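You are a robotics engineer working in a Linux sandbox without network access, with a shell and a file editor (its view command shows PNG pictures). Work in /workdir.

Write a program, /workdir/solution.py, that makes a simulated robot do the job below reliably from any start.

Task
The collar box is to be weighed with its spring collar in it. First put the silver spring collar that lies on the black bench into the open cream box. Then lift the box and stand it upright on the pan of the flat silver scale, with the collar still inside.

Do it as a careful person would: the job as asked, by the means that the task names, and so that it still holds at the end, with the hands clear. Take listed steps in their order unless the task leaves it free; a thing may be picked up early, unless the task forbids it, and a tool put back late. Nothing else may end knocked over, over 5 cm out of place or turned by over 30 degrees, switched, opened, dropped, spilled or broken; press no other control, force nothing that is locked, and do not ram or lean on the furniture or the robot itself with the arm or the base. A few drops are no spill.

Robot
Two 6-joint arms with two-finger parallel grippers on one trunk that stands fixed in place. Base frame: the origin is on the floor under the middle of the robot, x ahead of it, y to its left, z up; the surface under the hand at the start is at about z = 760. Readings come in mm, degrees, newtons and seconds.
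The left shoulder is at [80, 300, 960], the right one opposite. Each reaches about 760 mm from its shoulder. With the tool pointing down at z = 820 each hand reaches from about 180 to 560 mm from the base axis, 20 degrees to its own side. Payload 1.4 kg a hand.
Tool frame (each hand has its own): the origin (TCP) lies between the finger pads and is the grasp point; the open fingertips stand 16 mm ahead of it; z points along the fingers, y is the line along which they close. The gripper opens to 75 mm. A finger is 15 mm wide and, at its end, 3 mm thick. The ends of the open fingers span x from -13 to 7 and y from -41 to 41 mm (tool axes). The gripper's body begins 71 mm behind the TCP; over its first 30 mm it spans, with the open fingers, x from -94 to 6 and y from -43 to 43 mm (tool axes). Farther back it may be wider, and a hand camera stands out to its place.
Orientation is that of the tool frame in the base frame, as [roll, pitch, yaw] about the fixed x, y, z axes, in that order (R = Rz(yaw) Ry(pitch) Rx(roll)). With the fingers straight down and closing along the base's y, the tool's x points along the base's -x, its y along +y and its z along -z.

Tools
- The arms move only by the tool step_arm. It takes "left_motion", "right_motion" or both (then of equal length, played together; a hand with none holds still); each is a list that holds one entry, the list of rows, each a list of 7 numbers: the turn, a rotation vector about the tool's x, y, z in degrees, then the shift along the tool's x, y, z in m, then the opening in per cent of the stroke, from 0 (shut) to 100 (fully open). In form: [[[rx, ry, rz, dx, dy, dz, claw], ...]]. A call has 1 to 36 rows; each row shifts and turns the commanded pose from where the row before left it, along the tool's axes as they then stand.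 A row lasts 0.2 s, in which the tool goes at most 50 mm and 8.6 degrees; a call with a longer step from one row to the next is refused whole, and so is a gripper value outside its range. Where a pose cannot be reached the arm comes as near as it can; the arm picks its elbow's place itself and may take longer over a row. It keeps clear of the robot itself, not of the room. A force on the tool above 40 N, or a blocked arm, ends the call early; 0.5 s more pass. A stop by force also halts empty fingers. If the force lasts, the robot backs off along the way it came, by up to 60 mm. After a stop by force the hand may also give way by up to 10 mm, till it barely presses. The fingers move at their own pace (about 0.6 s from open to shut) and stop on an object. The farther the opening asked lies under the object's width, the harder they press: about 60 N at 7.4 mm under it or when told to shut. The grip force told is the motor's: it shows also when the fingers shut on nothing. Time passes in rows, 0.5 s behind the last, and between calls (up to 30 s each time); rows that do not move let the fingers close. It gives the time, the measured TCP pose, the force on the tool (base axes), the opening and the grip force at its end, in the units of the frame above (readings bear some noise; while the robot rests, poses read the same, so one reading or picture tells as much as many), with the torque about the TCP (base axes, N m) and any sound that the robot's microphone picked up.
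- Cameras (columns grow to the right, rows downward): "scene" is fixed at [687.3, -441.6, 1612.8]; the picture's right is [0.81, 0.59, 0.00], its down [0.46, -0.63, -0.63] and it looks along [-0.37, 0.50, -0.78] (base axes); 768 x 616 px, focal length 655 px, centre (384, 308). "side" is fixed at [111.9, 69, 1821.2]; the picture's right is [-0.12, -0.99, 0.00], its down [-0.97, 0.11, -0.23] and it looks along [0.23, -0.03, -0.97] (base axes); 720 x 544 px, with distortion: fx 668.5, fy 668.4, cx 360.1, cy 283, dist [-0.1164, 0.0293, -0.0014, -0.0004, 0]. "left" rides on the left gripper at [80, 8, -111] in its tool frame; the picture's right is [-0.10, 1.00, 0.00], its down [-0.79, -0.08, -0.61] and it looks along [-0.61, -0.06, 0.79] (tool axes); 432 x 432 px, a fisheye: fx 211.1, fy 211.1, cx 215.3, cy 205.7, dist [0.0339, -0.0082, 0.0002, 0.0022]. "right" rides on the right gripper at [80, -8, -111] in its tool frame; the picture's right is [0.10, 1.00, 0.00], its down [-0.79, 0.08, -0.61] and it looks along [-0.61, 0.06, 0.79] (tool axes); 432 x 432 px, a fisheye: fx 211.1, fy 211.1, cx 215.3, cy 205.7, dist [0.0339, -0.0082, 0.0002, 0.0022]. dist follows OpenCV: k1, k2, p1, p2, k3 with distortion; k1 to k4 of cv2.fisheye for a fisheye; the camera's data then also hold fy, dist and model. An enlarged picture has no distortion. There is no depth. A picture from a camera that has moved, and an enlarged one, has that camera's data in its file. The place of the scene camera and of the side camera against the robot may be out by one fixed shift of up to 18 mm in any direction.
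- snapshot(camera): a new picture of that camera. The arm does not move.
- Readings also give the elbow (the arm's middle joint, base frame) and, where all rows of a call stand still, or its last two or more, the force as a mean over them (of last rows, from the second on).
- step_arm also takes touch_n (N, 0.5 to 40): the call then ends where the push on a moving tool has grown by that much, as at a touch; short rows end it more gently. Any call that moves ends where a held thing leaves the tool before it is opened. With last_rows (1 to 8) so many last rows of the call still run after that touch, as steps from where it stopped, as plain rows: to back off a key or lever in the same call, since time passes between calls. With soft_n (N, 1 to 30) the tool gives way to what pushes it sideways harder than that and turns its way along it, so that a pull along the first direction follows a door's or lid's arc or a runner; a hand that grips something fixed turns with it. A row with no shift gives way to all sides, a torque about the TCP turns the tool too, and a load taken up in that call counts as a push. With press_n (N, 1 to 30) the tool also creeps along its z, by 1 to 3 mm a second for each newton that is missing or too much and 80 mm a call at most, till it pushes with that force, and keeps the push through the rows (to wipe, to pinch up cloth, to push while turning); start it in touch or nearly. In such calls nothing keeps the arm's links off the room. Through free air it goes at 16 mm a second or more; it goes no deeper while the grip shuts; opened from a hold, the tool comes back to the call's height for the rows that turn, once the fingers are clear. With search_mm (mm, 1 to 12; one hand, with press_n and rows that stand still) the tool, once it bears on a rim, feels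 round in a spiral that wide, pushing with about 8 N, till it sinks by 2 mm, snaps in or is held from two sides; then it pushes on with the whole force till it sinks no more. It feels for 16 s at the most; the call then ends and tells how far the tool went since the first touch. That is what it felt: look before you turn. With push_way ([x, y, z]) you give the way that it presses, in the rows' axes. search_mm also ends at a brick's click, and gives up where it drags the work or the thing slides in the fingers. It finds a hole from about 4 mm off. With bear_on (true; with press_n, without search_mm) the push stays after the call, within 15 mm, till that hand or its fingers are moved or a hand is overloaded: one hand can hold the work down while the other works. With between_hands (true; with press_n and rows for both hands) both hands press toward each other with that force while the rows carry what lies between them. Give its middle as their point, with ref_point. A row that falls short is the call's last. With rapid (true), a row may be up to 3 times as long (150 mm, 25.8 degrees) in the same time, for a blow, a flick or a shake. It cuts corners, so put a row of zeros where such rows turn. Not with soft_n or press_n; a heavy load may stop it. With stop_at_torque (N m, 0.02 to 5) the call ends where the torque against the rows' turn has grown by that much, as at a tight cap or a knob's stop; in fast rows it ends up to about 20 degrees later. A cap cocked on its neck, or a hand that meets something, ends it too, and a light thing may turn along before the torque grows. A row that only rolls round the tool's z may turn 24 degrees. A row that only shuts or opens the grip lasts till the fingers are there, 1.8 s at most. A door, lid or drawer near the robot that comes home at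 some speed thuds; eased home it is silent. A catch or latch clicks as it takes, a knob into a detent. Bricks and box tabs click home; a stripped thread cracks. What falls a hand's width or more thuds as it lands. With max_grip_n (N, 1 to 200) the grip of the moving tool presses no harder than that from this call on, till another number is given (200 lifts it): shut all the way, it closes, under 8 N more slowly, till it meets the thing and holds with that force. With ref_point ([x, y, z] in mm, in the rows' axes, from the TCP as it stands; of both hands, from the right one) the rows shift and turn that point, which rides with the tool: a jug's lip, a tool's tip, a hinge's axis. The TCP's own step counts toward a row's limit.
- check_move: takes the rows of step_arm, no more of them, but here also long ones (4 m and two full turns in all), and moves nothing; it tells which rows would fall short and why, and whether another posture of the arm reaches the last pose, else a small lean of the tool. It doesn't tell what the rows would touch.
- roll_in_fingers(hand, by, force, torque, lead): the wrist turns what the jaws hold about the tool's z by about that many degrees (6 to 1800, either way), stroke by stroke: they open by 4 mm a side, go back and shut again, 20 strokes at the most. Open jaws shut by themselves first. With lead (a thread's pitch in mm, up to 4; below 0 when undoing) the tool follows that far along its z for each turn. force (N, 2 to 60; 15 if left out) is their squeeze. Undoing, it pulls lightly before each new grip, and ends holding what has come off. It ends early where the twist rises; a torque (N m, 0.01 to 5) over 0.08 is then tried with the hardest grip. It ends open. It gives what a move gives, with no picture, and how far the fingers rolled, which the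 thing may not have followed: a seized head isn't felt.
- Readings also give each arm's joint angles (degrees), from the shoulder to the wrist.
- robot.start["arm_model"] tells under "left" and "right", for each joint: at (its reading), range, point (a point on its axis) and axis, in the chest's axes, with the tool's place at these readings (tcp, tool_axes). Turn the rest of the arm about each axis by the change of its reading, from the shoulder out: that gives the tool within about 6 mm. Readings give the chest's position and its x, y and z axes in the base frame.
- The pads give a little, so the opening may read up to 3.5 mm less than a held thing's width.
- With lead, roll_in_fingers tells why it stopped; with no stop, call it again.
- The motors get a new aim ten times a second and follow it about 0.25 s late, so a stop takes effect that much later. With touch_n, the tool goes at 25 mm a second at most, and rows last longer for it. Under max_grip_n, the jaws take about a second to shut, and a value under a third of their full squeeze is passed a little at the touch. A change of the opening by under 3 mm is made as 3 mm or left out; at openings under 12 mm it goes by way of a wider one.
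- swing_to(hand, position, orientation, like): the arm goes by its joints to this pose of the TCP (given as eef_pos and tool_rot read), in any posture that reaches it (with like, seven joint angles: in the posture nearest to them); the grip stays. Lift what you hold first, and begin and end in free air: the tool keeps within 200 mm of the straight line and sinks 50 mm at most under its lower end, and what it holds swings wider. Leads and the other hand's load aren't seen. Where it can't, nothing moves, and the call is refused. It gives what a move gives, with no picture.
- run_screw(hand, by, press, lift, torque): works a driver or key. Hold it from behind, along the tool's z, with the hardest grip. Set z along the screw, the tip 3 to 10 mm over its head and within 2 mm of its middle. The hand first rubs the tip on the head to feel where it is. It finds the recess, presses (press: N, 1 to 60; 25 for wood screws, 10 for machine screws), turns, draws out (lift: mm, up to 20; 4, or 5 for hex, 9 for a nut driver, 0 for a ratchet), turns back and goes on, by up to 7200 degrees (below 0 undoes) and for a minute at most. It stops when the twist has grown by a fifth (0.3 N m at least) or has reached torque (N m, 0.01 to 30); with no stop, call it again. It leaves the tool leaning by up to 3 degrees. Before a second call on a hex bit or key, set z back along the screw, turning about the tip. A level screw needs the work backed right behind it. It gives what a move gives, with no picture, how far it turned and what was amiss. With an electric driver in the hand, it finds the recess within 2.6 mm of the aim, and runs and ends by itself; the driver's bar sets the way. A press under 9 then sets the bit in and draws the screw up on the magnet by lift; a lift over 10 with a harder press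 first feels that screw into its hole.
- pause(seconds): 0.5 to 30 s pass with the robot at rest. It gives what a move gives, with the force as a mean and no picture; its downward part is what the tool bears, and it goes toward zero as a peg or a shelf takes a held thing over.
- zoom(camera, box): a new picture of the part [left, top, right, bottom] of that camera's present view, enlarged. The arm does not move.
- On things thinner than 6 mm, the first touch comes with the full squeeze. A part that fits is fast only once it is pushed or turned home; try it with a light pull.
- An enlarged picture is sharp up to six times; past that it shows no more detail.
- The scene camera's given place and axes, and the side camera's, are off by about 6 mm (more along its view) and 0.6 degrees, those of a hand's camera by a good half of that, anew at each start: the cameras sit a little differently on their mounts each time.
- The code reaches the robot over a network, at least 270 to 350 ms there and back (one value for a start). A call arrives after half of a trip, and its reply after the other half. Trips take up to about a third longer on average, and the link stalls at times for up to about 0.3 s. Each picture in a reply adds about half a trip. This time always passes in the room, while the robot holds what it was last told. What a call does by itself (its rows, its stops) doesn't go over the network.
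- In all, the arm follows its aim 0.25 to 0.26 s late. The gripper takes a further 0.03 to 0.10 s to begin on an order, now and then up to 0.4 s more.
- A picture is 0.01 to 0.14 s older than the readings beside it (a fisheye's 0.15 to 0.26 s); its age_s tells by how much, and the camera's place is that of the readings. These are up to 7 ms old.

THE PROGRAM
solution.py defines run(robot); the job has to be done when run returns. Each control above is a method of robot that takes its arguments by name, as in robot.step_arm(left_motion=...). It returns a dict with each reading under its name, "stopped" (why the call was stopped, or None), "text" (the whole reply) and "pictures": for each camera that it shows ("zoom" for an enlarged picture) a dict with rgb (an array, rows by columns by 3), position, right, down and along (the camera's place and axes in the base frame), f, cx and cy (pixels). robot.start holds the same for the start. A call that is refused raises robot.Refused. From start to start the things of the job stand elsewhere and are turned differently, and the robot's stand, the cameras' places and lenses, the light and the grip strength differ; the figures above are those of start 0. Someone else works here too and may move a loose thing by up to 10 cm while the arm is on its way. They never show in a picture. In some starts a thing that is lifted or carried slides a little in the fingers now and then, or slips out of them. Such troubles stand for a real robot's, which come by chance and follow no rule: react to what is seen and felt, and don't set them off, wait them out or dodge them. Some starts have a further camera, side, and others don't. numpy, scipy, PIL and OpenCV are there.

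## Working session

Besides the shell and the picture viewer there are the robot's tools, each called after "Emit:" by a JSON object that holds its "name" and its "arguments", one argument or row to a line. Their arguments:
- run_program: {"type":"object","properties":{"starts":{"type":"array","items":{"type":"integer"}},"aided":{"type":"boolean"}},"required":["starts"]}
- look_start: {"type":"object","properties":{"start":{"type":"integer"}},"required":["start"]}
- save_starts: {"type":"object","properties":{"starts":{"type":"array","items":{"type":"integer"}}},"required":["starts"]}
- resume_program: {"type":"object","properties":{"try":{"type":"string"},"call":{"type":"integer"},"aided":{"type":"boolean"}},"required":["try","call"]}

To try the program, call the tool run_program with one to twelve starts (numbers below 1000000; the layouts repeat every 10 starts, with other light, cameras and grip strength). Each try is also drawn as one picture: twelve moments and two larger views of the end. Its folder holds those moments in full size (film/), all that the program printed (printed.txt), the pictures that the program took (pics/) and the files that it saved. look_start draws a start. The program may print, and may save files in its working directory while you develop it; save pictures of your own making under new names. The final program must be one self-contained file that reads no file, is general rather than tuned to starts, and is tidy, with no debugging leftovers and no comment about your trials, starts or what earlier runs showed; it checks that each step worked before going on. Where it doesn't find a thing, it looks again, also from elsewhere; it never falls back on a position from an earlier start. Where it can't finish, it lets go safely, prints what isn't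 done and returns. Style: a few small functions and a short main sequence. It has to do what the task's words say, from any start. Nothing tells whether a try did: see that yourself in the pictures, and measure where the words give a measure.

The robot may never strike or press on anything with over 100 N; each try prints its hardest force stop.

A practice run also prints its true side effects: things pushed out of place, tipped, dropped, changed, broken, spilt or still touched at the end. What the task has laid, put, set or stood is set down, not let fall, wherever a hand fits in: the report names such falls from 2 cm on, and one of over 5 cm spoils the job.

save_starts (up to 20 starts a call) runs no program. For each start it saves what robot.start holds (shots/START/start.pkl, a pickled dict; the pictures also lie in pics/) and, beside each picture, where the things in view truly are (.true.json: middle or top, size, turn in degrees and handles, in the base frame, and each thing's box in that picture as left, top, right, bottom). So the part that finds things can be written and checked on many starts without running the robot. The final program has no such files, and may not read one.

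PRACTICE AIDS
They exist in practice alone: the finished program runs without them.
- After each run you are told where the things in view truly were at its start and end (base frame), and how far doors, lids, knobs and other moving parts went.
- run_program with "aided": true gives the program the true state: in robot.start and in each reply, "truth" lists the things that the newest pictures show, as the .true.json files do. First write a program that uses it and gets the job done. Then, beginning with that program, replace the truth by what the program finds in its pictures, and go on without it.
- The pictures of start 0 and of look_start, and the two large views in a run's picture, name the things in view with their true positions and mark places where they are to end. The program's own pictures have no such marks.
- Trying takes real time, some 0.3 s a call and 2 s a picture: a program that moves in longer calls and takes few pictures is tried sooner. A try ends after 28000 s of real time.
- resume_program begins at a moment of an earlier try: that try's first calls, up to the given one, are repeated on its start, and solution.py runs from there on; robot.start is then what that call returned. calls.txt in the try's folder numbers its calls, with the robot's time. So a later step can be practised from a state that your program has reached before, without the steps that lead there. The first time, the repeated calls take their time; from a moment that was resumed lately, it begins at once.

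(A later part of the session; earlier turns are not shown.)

Emit:
{"name": "run_program", "arguments": {
  "starts": [100,101,102,103,104,105,106,107,108,109]
}}

```text
start 100: the program ran to its end; ended at 149 s after 90 calls; force stops 0; side effects: none; picture: runs/010_start100/film.png
truly, at the start (base frame, mm): spring collar middle [459.0, -160.0, 771.0], turned 142.0 degrees; A-marked box middle [412.0, 56.0, 848.0], turned -176.0 degrees; kitchen scale pan top [364.0, 290.0, 778.0], turned -90.0 degrees; kitchen scale middle [346.0, 290.0, 769.0], turned -90.0 degrees; kitchen scale tare button middle [260.0, 235.0, 779.0], slid to -0.0 (shut 0.0, open 2.0); collar grip middle [482.0, -161.0, 775.0], turned to -0.0 degrees (shut 0.0, open 40.0); A-marked box front latch middle [552.0, 65.0, 911.0], turned to 165.0 degrees (shut 0.0, open 165.0); A-marked box rear latch middle [272.0, 47.0, 911.0], turned to 165.0 degrees (shut 0.0, open 165.0); grey latch tongue middle [562.0, 66.0, 904.0], turned to 0.0 degrees (shut 0.0, open 20.0); grey latch tongue middle [262.0, 46.0, 904.0], turned to 0.0 degrees (shut 0.0, open 20.0)
truly, at the end (base frame, mm): spring collar middle [382.0, 271.0, 792.0], turned 144.0 degrees; A-marked box top [367.0, 292.0, 781.0], turned 143.0 degrees; A-marked box middle [367.0, 292.0, 866.0], turned 143.0 degrees; kitchen scale pan top [364.0, 290.0, 778.0], turned -90.0 degrees; A-marked box rear latch middle [254.0, 376.0, 929.0], turned to 165.0 degrees (shut 0.0, open 165.0); grey latch tongue middle [247.0, 382.0, 922.0], turned to 0.0 degrees (shut 0.0, open 20.0); A-marked box front latch middle [479.0, 207.0, 929.0], turned to 165.0 degrees (shut 0.0, open 165.0); kitchen scale middle [346.0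, 290.0, 769.0], turned -90.0 degrees; collar grip middle [406.0, 270.0, 796.0], turned to -0.0 degrees (shut 0.0, open 40.0); grey latch tongue middle [487.0, 201.0, 922.0], turned to 0.0 degrees (shut 0.0, open 20.0); kitchen scale tare button middle [260.0, 235.0, 779.0], slid to -0.0 (shut 0.0, open 2.0)
truly, parts that move: kitchen scale tare button slides from 0 (shut) to 2 (open) mm: -0 at the start, -0 to -0 on the way, -0 at the end; collar grip turns from 0 (shut) to 40 (open) degrees: -0 at the start, -0 to 2.9 on the way, -0 at the end; A-marked box front latch turns from 0 (shut) to 165 (open) degrees: 165 at the start, 165 to 165 on the way, 165 at the end; A-marked box rear latch turns from 0 (shut) to 165 (open) degrees: 165 at the start, 165 to 165 on the way, 165 at the end; grey latch tongue turns from 0 (shut) to 20 (open) degrees: 0 at the start, 0 to 0 on the way, 0 at the end; grey latch tongue turns from 0 (shut) to 20 (open) degrees: 0 at the start, 0 to 0 on the way, 0 at the end; grey latch tongue turns from 0 (shut) to 20 (open) degrees: 0 at the start, 0 to 0 on the way, 0 at the end; grey latch tongue turns from 0 (shut) to 20 (open) degrees: 0 at the start, 0 to 0 on the way, 0 at the end

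start 101: the program ran to its end; ended at 160 s after 96 calls; force stops 0; side effects: none; picture: runs/010_start101/film.png
truly, at the start (base frame, mm): spring collar middle [652.0, -229.0, 771.0], turned 157.0 degrees; A-marked box middle [568.0, -27.0, 848.0], turned 11.0 degrees; kitchen scale pan top [548.0, 228.0, 778.0], turned -90.0 degrees; kitchen scale tare button middle [444.0, 173.0, 779.0], slid to -0.0 (shut 0.0, open 2.0); kitchen scale middle [530.0, 228.0, 769.0], turned -90.0 degrees; grey latch tongue middle [420.0, -55.0, 904.0], turned to 0.0 degrees (shut 0.0, open 20.0); A-marked box front latch middle [430.0, -53.0, 911.0], turned to 165.0 degrees (shut 0.0, open 165.0); collar grip middle [676.0, -223.0, 775.0], turned to -0.0 degrees (shut 0.0, open 40.0); A-marked box rear latch middle [706.0, -1.0, 911.0], turned to 165.0 degrees (shut 0.0, open 165.0); grey latch tongue middle [716.0, 1.0, 904.0], turned to 0.0 degrees (shut 0.0, open 20.0)
truly, at the end (base frame, mm): spring collar middle [571.0, 178.0, 792.0], turned 131.0 degrees; A-marked box top [558.0, 231.0, 781.0], turned -34.0 degrees; A-marked box middle [558.0, 231.0, 866.0], turned -34.0 degrees; kitchen scale pan top [548.0, 228.0, 778.0], turned -90.0 degrees; kitchen scale tare button middle [444.0, 173.0, 779.0], slid to -0.0 (shut 0.0, open 2.0); kitchen scale middle [530.0, 228.0, 769.0], turned -90.0 degrees; collar grip middle [595.0, 173.0, 796.0], turned to -0.0 degrees (shut 0.0, open 40.0); A-marked box rear latch middle [674.0, 152.0, 929.0], turned to 165.0 degrees (shut 0.0, open 165.0); grey latch tongue middle [682.0, 146.0, 922.0], turned to 0.0 degrees (shut 0.0, open 20.0)
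truly, parts that move: kitchen scale tare button slides from 0 (shut) to 2 (open) mm: -0 at the start, -0 to -0 on the way, -0 at the end; grey latch tongue turns from 0 (shut) to 20 (open) degrees: 0 at the start, 0 to 0 on the way, 0 at the end; A-marked box front latch turns from 0 (shut) to 165 (open) degrees: 165 at the start, 165 to 165 on the way, 165 at the end; collar grip turns from 0 (shut) to 40 (open) degrees: -0 at the start, -0 to 2.5 on the way, -0 at the end; A-marked box rear latch turns from 0 (shut) to 165 (open) degrees: 165 at the start, 165 to 165 on the way, 165 at the end; grey latch tongue turns from 0 (shut) to 20 (open) degrees: 0 at the start, 0 to 0 on the way, 0 at the end; grey latch tongue turns from 0 (shut) to 20 (open) degrees: 0 at the start, 0 to 0 on the way, 0 at the end; grey strap end turns from 0 (shut) to 33 (open) degrees: -0 at the start, -0 to -0 on the way, -0 at the end

start 102: the program ran to its end; ended at 132 s after 76 calls; force stops 0; side effects: none; picture: runs/010_start102/film.png
truly, at the start (base frame, mm): spring collar middle [503.0, -215.0, 771.0], turned 180.0 degrees; A-marked box top [476.0, 19.0, 763.0], turned 180.0 degrees; A-marked box middle [476.0, 19.0, 848.0], turned 180.0 degrees; kitchen scale pan top [548.0, 255.0, 778.0], turned -90.0 degrees; kitchen scale tare button middle [444.0, 200.0, 779.0], slid to -0.0 (shut 0.0, open 2.0); kitchen scale middle [530.0, 255.0, 769.0], turned -90.0 degrees; collar grip middle [523.0, -201.0, 775.0], turned to -0.0 degrees (shut 0.0, open 40.0); A-marked box front latch middle [617.0, 18.0, 911.0], turned to 165.0 degrees (shut 0.0, open 165.0); grey latch tongue middle [626.0, 18.0, 904.0], turned to 0.0 degrees (shut 0.0, open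 20.0)
truly, at the end (base frame, mm): spring collar middle [551.0, 286.0, 792.0], turned -83.0 degrees; A-marked box top [549.0, 254.0, 781.0], turned -87.0 degrees; A-marked box middle [549.0, 254.0, 866.0], turned -87.0 degrees; kitchen scale pan top [548.0, 255.0, 778.0], turned -90.0 degrees; A-marked box front latch middle [542.0, 395.0, 929.0], turned to 165.0 degrees (shut 0.0, open 165.0); grey latch tongue middle [542.0, 405.0, 922.0], turned to 0.0 degrees (shut 0.0, open 20.0); kitchen scale tare button middle [444.0, 200.0, 779.0], slid to -0.0 (shut 0.0, open 2.0); collar grip middle [535.0, 303.0, 796.0], turned to -0.0 degrees (shut 0.0, open 40.0); A-marked box rear latch middle [555.0, 114.0, 929.0], turned to 165.0 degrees (shut 0.0, open 165.0); kitchen scale middle [530.0, 255.0, 769.0], turned -90.0 degrees; grey latch tongue middle [556.0, 104.0, 922.0], turned to 0.0 degrees (shut 0.0, open 20.0)
truly, parts that move: kitchen scale tare button slides from 0 (shut) to 2 (open) mm: -0 at the start, -0 to -0 on the way, -0 at the end; collar grip turns from 0 (shut) to 40 (open) degrees: -0 at the start, -0 to 3.3 on the way, -0 at the end; A-marked box front latch turns from 0 (shut) to 165 (open) degrees: 165 at the start, 165 to 165 on the way, 165 at the end; grey latch tongue turns from 0 (shut) to 20 (open) degrees: 0 at the start, 0 to 0 on the way, 0 at the end; grey strap end turns from 0 (shut) to 33 (open) degrees: -0 at the start, -0 to -0 on the way, -0 at the end; A-marked box rear latch turns from 0 (shut) to 165 (open) degrees: 165 at the start, 165 to 165 on the way, 165 at the end; grey latch tongue turns from 0 (shut) to 20 (open) degrees: 0 at the start, 0 to 0 on the way, 0 at the end; grey latch tongue turns from 0 (shut)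 to 20 (open) degrees: 0 at the start, 0 to 0 on the way, 0 at the end

start 103: the program ran to its end; ended at 128 s after 76 calls; force stops 0; side effects: none; picture: runs/010_start103/film.png
truly, at the start (base frame, mm): spring collar middle [564.0, -164.0, 771.0], turned -178.0 degrees; A-marked box top [457.0, 16.0, 763.0], turned 4.0 degrees; A-marked box middle [457.0, 16.0, 848.0], turned 4.0 degrees; kitchen scale pan top [485.0, 240.0, 778.0], turned -90.0 degrees; kitchen scale middle [467.0, 240.0, 769.0], turned -90.0 degrees; kitchen scale tare button middle [381.0, 185.0, 779.0], slid to -0.0 (shut 0.0, open 2.0); collar grip middle [583.0, -150.0, 775.0], turned to -0.0 degrees (shut 0.0, open 40.0); A-marked box rear latch middle [597.0, 26.0, 911.0], turned to 165.0 degrees (shut 0.0, open 165.0); grey latch tongue middle [607.0, 27.0, 904.0], turned to 0.0 degrees (shut 0.0, open 20.0)
truly, at the end (base frame, mm): spring collar middle [504.0, 228.0, 792.0], turned 145.0 degrees; A-marked box top [485.0, 245.0, 781.0], turned -37.0 degrees; A-marked box middle [485.0, 245.0, 866.0], turned -37.0 degrees; kitchen scale pan top [485.0, 240.0, 778.0], turned -90.0 degrees; kitchen scale tare button middle [381.0, 185.0, 779.0], slid to -0.0 (shut 0.0, open 2.0); kitchen scale middle [467.0, 240.0, 769.0], turned -90.0 degrees; collar grip middle [527.0, 228.0, 796.0], turned to -0.0 degrees (shut 0.0, open 40.0); A-marked box rear latch middle [598.0, 161.0, 929.0], turned to 165.0 degrees (shut 0.0, open 165.0); grey latch tongue middle [606.0, 155.0, 922.0], turned to 0.0 degrees (shut 0.0, open 20.0)
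truly, parts that move: kitchen scale tare button slides from 0 (shut) to 2 (open) mm: -0 at the start, -0 to -0 on the way, -0 at the end; collar grip turns from 0 (shut) to 40 (open) degrees: -0 at the start, -0 to 2.6 on the way, -0 at the end; A-marked box rear latch turns from 0 (shut) to 165 (open) degrees: 165 at the start, 165 to 165 on the way, 165 at the end; grey latch tongue turns from 0 (shut) to 20 (open) degrees: 0 at the start, 0 to 0 on the way, 0 at the end; grey strap end turns from 0 (shut) to 33 (open) degrees: -0 at the start, -0 to -0 on the way, -0 at the end; A-marked box lid handle slides from 0 (shut) to 22 (open) mm: -0 at the start, -0 to -0 on the way, -0 at the end; grey strap end turns from 0 (shut) to 33 (open) degrees: -0 at the start, -0 to -0 on the way, -0 at the end; grey strap end turns from 0 (shut) to 33 (open) degrees: -0 at the start, -0 to -0 on the way, -0 at the end

start 104: the program ran to its end; ended at 131 s after 75 calls; force stops 0; side effects: none; picture: runs/010_start104/film.png
truly, at the start (base frame, mm): spring collar middle [367.0, -209.0, 771.0], turned -94.0 degrees; A-marked box top [520.0, 93.0, 763.0], turned 0.0 degrees; A-marked box middle [520.0, 93.0, 848.0], turned 0.0 degrees; kitchen scale pan top [498.0, 303.0, 778.0], turned -90.0 degrees; kitchen scale tare button middle [394.0, 248.0, 779.0], slid to -0.0 (shut 0.0, open 2.0); kitchen scale middle [480.0, 303.0, 769.0], turned -90.0 degrees; collar grip middle [354.0, -189.0, 775.0], turned to -0.0 degrees (shut 0.0, open 40.0); A-marked box front latch middle [379.0, 93.0, 911.0], turned to 165.0 degrees (shut 0.0, open 165.0); grey latch tongue middle [370.0, 93.0, 904.0], turned to 0.0 degrees (shut 0.0, open 20.0); A-marked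 box rear latch middle [661.0, 93.0, 911.0], turned to 165.0 degrees (shut 0.0, open 165.0); grey latch tongue middle [670.0, 93.0, 904.0], turned to 0.0 degrees (shut 0.0, open 20.0)
truly, at the end (base frame, mm): spring collar middle [526.0, 298.0, 792.0], turned 152.0 degrees; A-marked box top [500.0, 309.0, 781.0], turned -36.0 degrees; A-marked box middle [500.0, 309.0, 866.0], turned -36.0 degrees; kitchen scale pan top [498.0, 303.0, 778.0], turned -90.0 degrees; A-marked box front latch middle [387.0, 392.0, 929.0], turned to 165.0 degrees (shut 0.0, open 165.0); grey latch tongue middle [379.0, 398.0, 922.0], turned to 0.0 degrees (shut 0.0, open 20.0); kitchen scale tare button middle [394.0, 248.0, 779.0], slid to -0.0 (shut 0.0, open 2.0); kitchen scale middle [480.0, 303.0, 769.0], turned -90.0 degrees; collar grip middle [549.0, 301.0, 796.0], turned to -0.0 degrees (shut 0.0, open 40.0); A-marked box rear latch middle [614.0, 225.0, 929.0], turned to 165.0 degrees (shut 0.0, open 165.0); grey latch tongue middle [621.0, 219.0, 922.0], turned to 0.0 degrees (shut 0.0, open 20.0)
truly, parts that move: kitchen scale tare button slides from 0 (shut) to 2 (open) mm: -0 at the start, -0 to -0 on the way, -0 at the end; collar grip turns from 0 (shut) to 40 (open) degrees: -0 at the start, -0 to 2.5 on the way, -0 at the end; A-marked box front latch turns from 0 (shut) to 165 (open) degrees: 165 at the start, 165 to 165 on the way, 165 at the end; grey latch tongue turns from 0 (shut) to 20 (open) degrees: 0 at the start, 0 to 0 on the way, 0 at the end; A-marked box rear latch turns from 0 (shut) to 165 (open) degrees: 165 at the start, 165 to 165 on the way, 165 at the end; grey latch tongue turns from 0 (shut) to 20 (open) degrees: 0 at the start, 0 to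 0 on the way, 0 at the end; grey latch tongue turns from 0 (shut) to 20 (open) degrees: 0 at the start, 0 to 0 on the way, 0 at the end; grey strap end turns from 0 (shut) to 33 (open) degrees: -0 at the start, -0 to -0 on the way, -0 at the end

start 105: the program ran to its end; ended at 209 s after 118 calls; force stops 0; side effects: none; picture: runs/010_start105/film.png
truly, at the start (base frame, mm): spring collar middle [585.0, -275.0, 771.0], turned 73.0 degrees; A-marked box top [612.0, -34.0, 763.0], turned 12.0 degrees; A-marked box middle [612.0, -34.0, 848.0], turned 12.0 degrees; kitchen scale pan top [579.0, 190.0, 778.0], turned -90.0 degrees; kitchen scale tare button middle [475.0, 135.0, 779.0], slid to -0.0 (shut 0.0, open 2.0); collar grip middle [592.0, -298.0, 775.0], turned to -0.0 degrees (shut 0.0, open 40.0); kitchen scale middle [561.0, 190.0, 769.0], turned -90.0 degrees; grey latch tongue middle [465.0, -65.0, 904.0], turned to 0.0 degrees (shut 0.0, open 20.0); A-marked box front latch middle [474.0, -63.0, 911.0], turned to 165.0 degrees (shut 0.0, open 165.0)
truly, at the end (base frame, mm): spring collar middle [586.0, 187.0, 792.0], turned -96.0 degrees; A-marked box top [587.0, 190.0, 781.0], turned 89.0 degrees; A-marked box middle [587.0, 190.0, 866.0], turned 89.0 degrees; kitchen scale pan top [579.0, 190.0, 778.0], turned -90.0 degrees; grey latch tongue middle [589.0, 340.0, 922.0], turned to 0.0 degrees (shut 0.0, open 20.0); kitchen scale tare button middle [475.0, 135.0, 779.0], slid to -0.0 (shut 0.0, open 2.0); collar grip middle [574.0, 208.0, 796.0], turned to -0.0 degrees (shut 0.0, open 40.0); kitchen scale middle [561.0, 190.0, 769.0], turned -90.0 degrees
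truly, parts that move: kitchen scale tare button slides from 0 (shut) to 2 (open) mm: -0 at the start, -0 to -0 on the way, -0 at the end; collar grip turns from 0 (shut) to 40 (open) degrees: -0 at the start, -0 to 3 on the way, -0 at the end; grey latch tongue turns from 0 (shut) to 20 (open) degrees: 0 at the start, 0 to 0 on the way, 0 at the end; A-marked box front latch turns from 0 (shut) to 165 (open) degrees: 165 at the start, 165 to 165 on the way, 165 at the end; grey latch tongue turns from 0 (shut) to 20 (open) degrees: 0 at the start, 0 to 0 on the way, 0 at the end; grey latch tongue turns from 0 (shut) to 20 (open) degrees: 0 at the start, 0 to 0 on the way, 0 at the end; grey strap end turns from 0 (shut) to 33 (open) degrees: -0 at the start, -0 to -0 on the way, -0 at the end; A-marked box lid handle slides from 0 (shut) to 22 (open) mm: -0 at the start, -0 to -0 on the way, -0 at the end

start 106: the program ran to its end; ended at 143 s after 81 calls; force stops 0; side effects: none; picture: runs/010_start106/film.png
truly, at the start (base frame, mm): spring collar middle [344.0, -239.0, 771.0], turned 162.0 degrees; A-marked box top [425.0, -21.0, 763.0], turned -173.0 degrees; A-marked box middle [425.0, -21.0, 848.0], turned -173.0 degrees; kitchen scale pan top [498.0, 223.0, 778.0], turned -90.0 degrees; collar grip middle [367.0, -232.0, 775.0], turned to -0.0 degrees (shut 0.0, open 40.0); kitchen scale middle [480.0, 223.0, 769.0], turned -90.0 degrees; kitchen scale tare button middle [394.0, 168.0, 779.0], slid to -0.0 (shut 0.0, open 2.0); A-marked box front latch middle [565.0, -3.0, 911.0], turned to 165.0 degrees (shut 0.0, open 165.0); grey latch tongue middle [574.0, -2.0, 904.0], turned to 0.0 degrees (shut 0.0, open 20.0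)
truly, at the end (base frame, mm): spring collar middle [515.0, 201.0, 792.0], turned 146.0 degrees; A-marked box top [495.0, 227.0, 781.0], turned 144.0 degrees; A-marked box middle [495.0, 227.0, 866.0], turned 144.0 degrees; kitchen scale pan top [498.0, 223.0, 778.0], turned -90.0 degrees; grey latch tongue middle [374.0, 316.0, 922.0], turned to 0.0 degrees (shut 0.0, open 20.0); kitchen scale tare button middle [394.0, 168.0, 779.0], slid to -0.0 (shut 0.0, open 2.0); kitchen scale middle [480.0, 223.0, 769.0], turned -90.0 degrees; collar grip middle [539.0, 201.0, 796.0], turned to -0.0 degrees (shut 0.0, open 40.0); A-marked box front latch middle [609.0, 144.0, 929.0], turned to 165.0 degrees (shut 0.0, open 165.0); grey latch tongue middle [616.0, 138.0, 922.0], turned to 0.0 degrees (shut 0.0, open 20.0)
truly, parts that move: collar grip turns from 0 (shut) to 40 (open) degrees: -0 at the start, -0 to 2.4 on the way, -0 at the end; kitchen scale tare button slides from 0 (shut) to 2 (open) mm: -0 at the start, -0 to -0 on the way, -0 at the end; A-marked box front latch turns from 0 (shut) to 165 (open) degrees: 165 at the start, 165 to 165 on the way, 165 at the end; grey latch tongue turns from 0 (shut) to 20 (open) degrees: 0 at the start, 0 to 0 on the way, 0 at the end; A-marked box rear latch turns from 0 (shut) to 165 (open) degrees: 165 at the start, 165 to 165 on the way, 165 at the end; grey latch tongue turns from 0 (shut) to 20 (open) degrees: 0 at the start, 0 to 0 on the way, 0 at the end; grey latch tongue turns from 0 (shut) to 20 (open) degrees: 0 at the start, 0 to 0 on the way, 0 at the end; grey latch tongue turns from 0 (shut) to 20 (open) degrees: 0 at the start, 0 to 0 on the way, 0 at the end

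start 107: the program ran to its end; ended at 145 s after 77 calls; force stops 0; side effects: none; picture: runs/010_start107/film.png
truly, at the start (base frame, mm): spring collar middle [625.0, -284.0, 771.0], turned -133.0 degrees; A-marked box middle [539.0, 33.0, 848.0], turned -8.0 degrees; kitchen scale pan top [615.0, 290.0, 778.0], turned -90.0 degrees; kitchen scale tare button middle [511.0, 235.0, 779.0], slid to -0.0 (shut 0.0, open 2.0); kitchen scale middle [597.0, 290.0, 769.0], turned -90.0 degrees; grey latch tongue middle [390.0, 53.0, 904.0], turned to 0.0 degrees (shut 0.0, open 20.0); A-marked box front latch middle [400.0, 52.0, 911.0], turned to 165.0 degrees (shut 0.0, open 165.0); collar grip middle [628.0, -260.0, 775.0], turned to -0.0 degrees (shut 0.0, open 40.0); A-marked box rear latch middle [678.0, 14.0, 911.0], turned to 165.0 degrees (shut 0.0, open 165.0); grey latch tongue middle [688.0, 13.0, 904.0], turned to 0.0 degrees (shut 0.0, open 20.0)
truly, at the end (base frame, mm): spring collar middle [644.0, 259.0, 792.0], turned 159.0 degrees; A-marked box top [618.0, 285.0, 781.0], turned -39.0 degrees; A-marked box middle [618.0, 285.0, 866.0], turned -39.0 degrees; kitchen scale pan top [615.0, 290.0, 778.0], turned -90.0 degrees; kitchen scale tare button middle [511.0, 235.0, 779.0], slid to -0.0 (shut 0.0, open 2.0); kitchen scale middle [597.0, 290.0, 769.0], turned -90.0 degrees; collar grip middle [667.0, 265.0, 796.0], turned to -0.0 degrees (shut 0.0, open 40.0)
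truly, parts that move: kitchen scale tare button slides from 0 (shut) to 2 (open) mm: -0 at the start, -0 to -0 on the way, -0 at the end; grey latch tongue turns from 0 (shut) to 20 (open) degrees: 0 at the start, 0 to 0 on the way, 0 at the end; A-marked box front latch turns from 0 (shut) to 165 (open) degrees: 165 at the start, 165 to 165 on the way, 165 at the end; collar grip turns from 0 (shut) to 40 (open) degrees: -0 at the start, -0 to 2.5 on the way, -0 at the end; A-marked box rear latch turns from 0 (shut) to 165 (open) degrees: 165 at the start, 165 to 165 on the way, 165 at the end; grey latch tongue turns from 0 (shut) to 20 (open) degrees: 0 at the start, 0 to 0 on the way, 0 at the end; grey latch tongue turns from 0 (shut) to 20 (open) degrees: 0 at the start, 0 to 0 on the way, 0 at the end; grey strap end turns from 0 (shut) to 33 (open) degrees: -0 at the start, -0 to -0 on the way, -0 at the end

start 108: the program ran to its end; ended at 126 s after 71 calls; force stops 0; side effects: none; picture: runs/010_start108/film.png
truly, at the start (base frame, mm): spring collar middle [450.0, -442.0, 771.0], turned -127.0 degrees; A-marked box top [422.0, -240.0, 763.0], turned -173.0 degrees; A-marked box middle [422.0, -240.0, 848.0], turned -173.0 degrees; kitchen scale pan top [448.0, -2.0, 778.0], turned -90.0 degrees; kitchen scale middle [430.0, -2.0, 769.0], turned -90.0 degrees; collar grip middle [451.0, -418.0, 775.0], turned to -0.0 degrees (shut 0.0, open 40.0); grey latch tongue middle [273.0, -258.0, 904.0], turned to 0.0 degrees (shut 0.0, open 20.0); A-marked box rear latch middle [282.0, -257.0, 911.0], turned to 165.0 degrees (shut 0.0, open 165.0); kitchen scale tare button middle [344.0, -57.0, 779.0], slid to -0.0 (shut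 0.0, open 2.0)
truly, at the end (base frame, mm): spring collar middle [476.0, -11.0, 792.0], turned 147.0 degrees; A-marked box top [446.0, 6.0, 781.0], turned 144.0 degrees; A-marked box middle [446.0, 6.0, 866.0], turned 144.0 degrees; kitchen scale pan top [448.0, -2.0, 778.0], turned -90.0 degrees; grey latch tongue middle [324.0, 94.0, 922.0], turned to 0.0 degrees (shut 0.0, open 20.0); A-marked box rear latch middle [332.0, 88.0, 929.0], turned to 165.0 degrees (shut 0.0, open 165.0); kitchen scale tare button middle [344.0, -57.0, 779.0], slid to -0.0 (shut 0.0, open 2.0); A-marked box front latch middle [559.0, -77.0, 929.0], turned to 165.0 degrees (shut 0.0, open 165.0); grey latch tongue middle [567.0, -83.0, 922.0], turned to 0.0 degrees (shut 0.0, open 20.0)
truly, parts that move: collar grip turns from 0 (shut) to 40 (open) degrees: -0 at the start, -0 to 3.1 on the way, -0 at the end; grey latch tongue turns from 0 (shut) to 20 (open) degrees: 0 at the start, 0 to 0 on the way, 0 at the end; A-marked box rear latch turns from 0 (shut) to 165 (open) degrees: 165 at the start, 165 to 165 on the way, 165 at the end; kitchen scale tare button slides from 0 (shut) to 2 (open) mm: -0 at the start, -0 to -0 on the way, -0 at the end; grey latch tongue turns from 0 (shut) to 20 (open) degrees: 0 at the start, 0 to 0 on the way, 0 at the end; A-marked box front latch turns from 0 (shut) to 165 (open) degrees: 165 at the start, 165 to 165 on the way, 165 at the end; grey latch tongue turns from 0 (shut) to 20 (open) degrees: 0 at the start, 0 to 0 on the way, 0 at the end; grey latch tongue turns from 0 (shut) to 20 (open) degrees: 0 at the start, 0 to 0 on the way, 0 at the end

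start 109: the program ran to its end; ended at 191 s after 106 calls; force stops 0; side effects: none; picture: runs/010_start109/film.png
truly, at the start (base frame, mm): spring collar middle [447.0, -321.0, 771.0], turned -123.0 degrees; A-marked box middle [661.0, -121.0, 848.0], turned 89.0 degrees; kitchen scale pan top [577.0, 190.0, 778.0], turned -90.0 degrees; collar grip middle [446.0, -297.0, 775.0], turned to -0.0 degrees (shut 0.0, open 40.0); kitchen scale tare button middle [473.0, 135.0, 779.0], slid to -0.0 (shut 0.0, open 2.0); kitchen scale middle [559.0, 190.0, 769.0], turned -90.0 degrees; grey latch tongue middle [659.0, -271.0, 904.0], turned to 0.0 degrees (shut 0.0, open 20.0); A-marked box front latch middle [660.0, -262.0, 911.0], turned to 165.0 degrees (shut 0.0, open 165.0); grey latch tongue middle [663.0, 29.0, 904.0], turned to 0.0 degrees (shut 0.0, open 20.0); A-marked box rear latch middle [662.0, 20.0, 911.0], turned to 165.0 degrees (shut 0.0, open 165.0)
truly, at the end (base frame, mm): spring collar middle [583.0, 219.0, 792.0], turned -90.0 degrees; A-marked box top [578.0, 188.0, 781.0], turned 92.0 degrees; A-marked box middle [578.0, 188.0, 866.0], turned 92.0 degrees; kitchen scale pan top [577.0, 190.0, 778.0], turned -90.0 degrees; collar grip middle [569.0, 238.0, 796.0], turned to -0.0 degrees (shut 0.0, open 40.0); kitchen scale tare button middle [473.0, 135.0, 779.0], slid to -0.0 (shut 0.0, open 2.0); kitchen scale middle [559.0, 190.0, 769.0], turned -90.0 degrees; A-marked box front latch middle [582.0, 47.0, 929.0], turned to 165.0 degrees (shut 0.0, open 165.0)
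truly, parts that move: collar grip turns from 0 (shut) to 40 (open) degrees: -0 at the start, -0 to 3.3 on the way, -0 at the end; kitchen scale tare button slides from 0 (shut) to 2 (open) mm: -0 at the start, -0 to -0 on the way, -0 at the end; grey latch tongue turns from 0 (shut) to 20 (open) degrees: 0 at the start, 0 to 0 on the way, 0 at the end; A-marked box front latch turns from 0 (shut) to 165 (open) degrees: 165 at the start, 165 to 165 on the way, 165 at the end; grey latch tongue turns from 0 (shut) to 20 (open) degrees: 0 at the start, 0 to 0 on the way, 0 at the end; A-marked box rear latch turns from 0 (shut) to 165 (open) degrees: 165 at the start, 165 to 165 on the way, 165 at the end; grey latch tongue turns from 0 (shut) to 20 (open) degrees: 0 at the start, 0 to 0 on the way, 0 at the end; grey strap end turns from 0 (shut) to 33 (open) degrees: -0 at the start, -0 to -0 on the way, -0 at the end
```

```bash
cd /workdir && cp dev.py t/dev_v5.py && ./sm.py 010 | cut -c1-420
```

```text
010_start100 148.3 | 47.6:Gr60 49.7:NOTE held [-3 -0 -1 | -0.0 3.0 2.1] 0.63 49.7:drop plan 17.5 57.4:NOTE held [2 1 1 | -2.9 1.6 -0.1] 0.61 72.0:w70/0 81.0:NOTE in box 0.60 104.5:Gl8 133.0:w50/0 148.3:on scale? [20 3 19 | -36.9 -0.2 0.2] button 22
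010_start101 157.4 | 35.4:Gr60 37.4:NOTE held [1 -0 1 | 0.2 1.1 4.1] 0.72 37.4:drop plan 17.5 44.6:NOTE held [-5 1 -1 | 0.6 3.3 -0.7] 0.65 62.9:w70/0 72.1:NOTE in box 0.75 95.5:Gl9 99.9:NOTE lost 37 7 103.8:w12/58 150.8:w50/0 157.4:on scale? [29 2 21 | -34.4 -0.8 -0.4] button 24
010_start102 129.4 | 33.5:Gr60 35.6:NOTE held [-3 0 -4 | -1.1 0.2 2.1] 0.62 35.6:drop plan 18.0 42.0:NOTE held [3 1 0 | 0.3 -1.4 0.8] 0.65 57.8:w70/0 67.0:NOTE in box 0.75 90.2:Gl9 120.3:w50/0 129.4:on scale? [21 -1 19 | 92.7 -0.4 -0.5] button 22
010_start103 125.5 | 32.0:Gr60 34.0:NOTE held [2 -1 -2 | -1.5 1.0 0.7] 0.64 34.0:drop plan 18.0 39.9:NOTE held [-3 0 -3 | 1.3 -2.6 -0.3] 0.66 55.6:w70/0 64.6:NOTE in box 0.76 89.3:Gl9 119.1:w50/0 125.5:on scale? [20 4 20 | -36.7 -0.1 0.4] button 23
010_start104 128.6 | 33.5:Gr60 35.5:NOTE held [1 -1 -1 | 0.1 -0.7 0.8] 0.64 35.5:drop plan 16.5 44.0:NOTE held [-3 0 -1 | -0.0 1.0 -1.0] 0.65 61.2:w70/0 70.2:NOTE in box 0.69 91.9:Gl9 122.1:w50/0 128.6:on scale? [21 8 17 | -36.1 -0.0 0.5] button 26
010_start105 206.9 | 32.6:Gl9 51.7:w50/0 87.5:Gr60 89.5:NOTE held [-3 0 -6 | -0.3 2.2 2.1] 0.66 89.5:drop plan 15.9 100.3:NOTE held [4 0 2 | -0.6 -0.6 1.4] 0.71 100.3:drop plan 15.6 105.7:NOTE held [-1 -0 -1 | -0.1 0.7 -1.5] 0.72 105.7:drop plan 15.8 110.7:NOTE held [0 0 1 | 0.2 -0.3 1.2] 0.70 128.3:w70/0 137.7:NOTE in box 0.75 164.3:Gl9 199.3:w50/0 206.9:on scale? [26 1 19 | 89.2 -0.2 -0.6] button 24
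010_start106 140.4 | 43.8:Gr61 45.9:NOTE held [-8 1 -4 | -0.2 0.9 1.2] 0.67 45.9:drop plan 17.6 52.6:NOTE held [3 -1 2 | -0.3 2.0 1.9] 0.65 69.6:w70/0 78.5:NOTE in box 0.72 101.5:Gl9 133.6:w50/0 140.4:on scale? [15 3 18 | -36.2 -0.6 0.1] button 19
010_start107 142.4 | 36.8:Gr60 39.0:NOTE held [-1 2 1 | -1.5 -0.3 0.7] 0.73 39.0:drop plan 15.9 47.5:NOTE held [-4 -1 -2 | 1.0 -0.3 0.4] 0.68 63.5:w70/0 73.7:NOTE in box 0.71 99.6:Gl9 119.9:NOTE lost 36 7 135.9:w50/0 142.4:on scale? [19 -1 14 | -38.5 0.3 -0.2] button 21
010_start108 123.6 | 35.6:Gr60 37.6:NOTE held [2 1 -1 | -1.9 -0.5 2.0] 0.66 37.6:drop plan 18.1 43.8:NOTE held [-2 -0 1 | 0.0 0.7 0.6] 0.67 56.9:w70/0 65.6:NOTE in box 0.74 85.0:Gr8 117.4:w50/0 123.6:on scale? [17 6 20 | -35.9 -0.2 0.2] button 23
010_start109 188.4 | 32.7:Gr9 56.2:w50/0 86.9:Gr61 89.1:NOTE held [1 1 -1 | -1.9 -0.7 3.7] 0.67 89.1:drop plan 17.8 97.1:NOTE held [-4 -1 -1 | -0.7 0.7 -0.2] 0.68 114.9:w70/0 123.3:NOTE in box 0.80 148.6:Gl8 180.6:w50/0 188.4:on scale? [17 0 15 | -87.9 -0.1 -0.4] button 17
```

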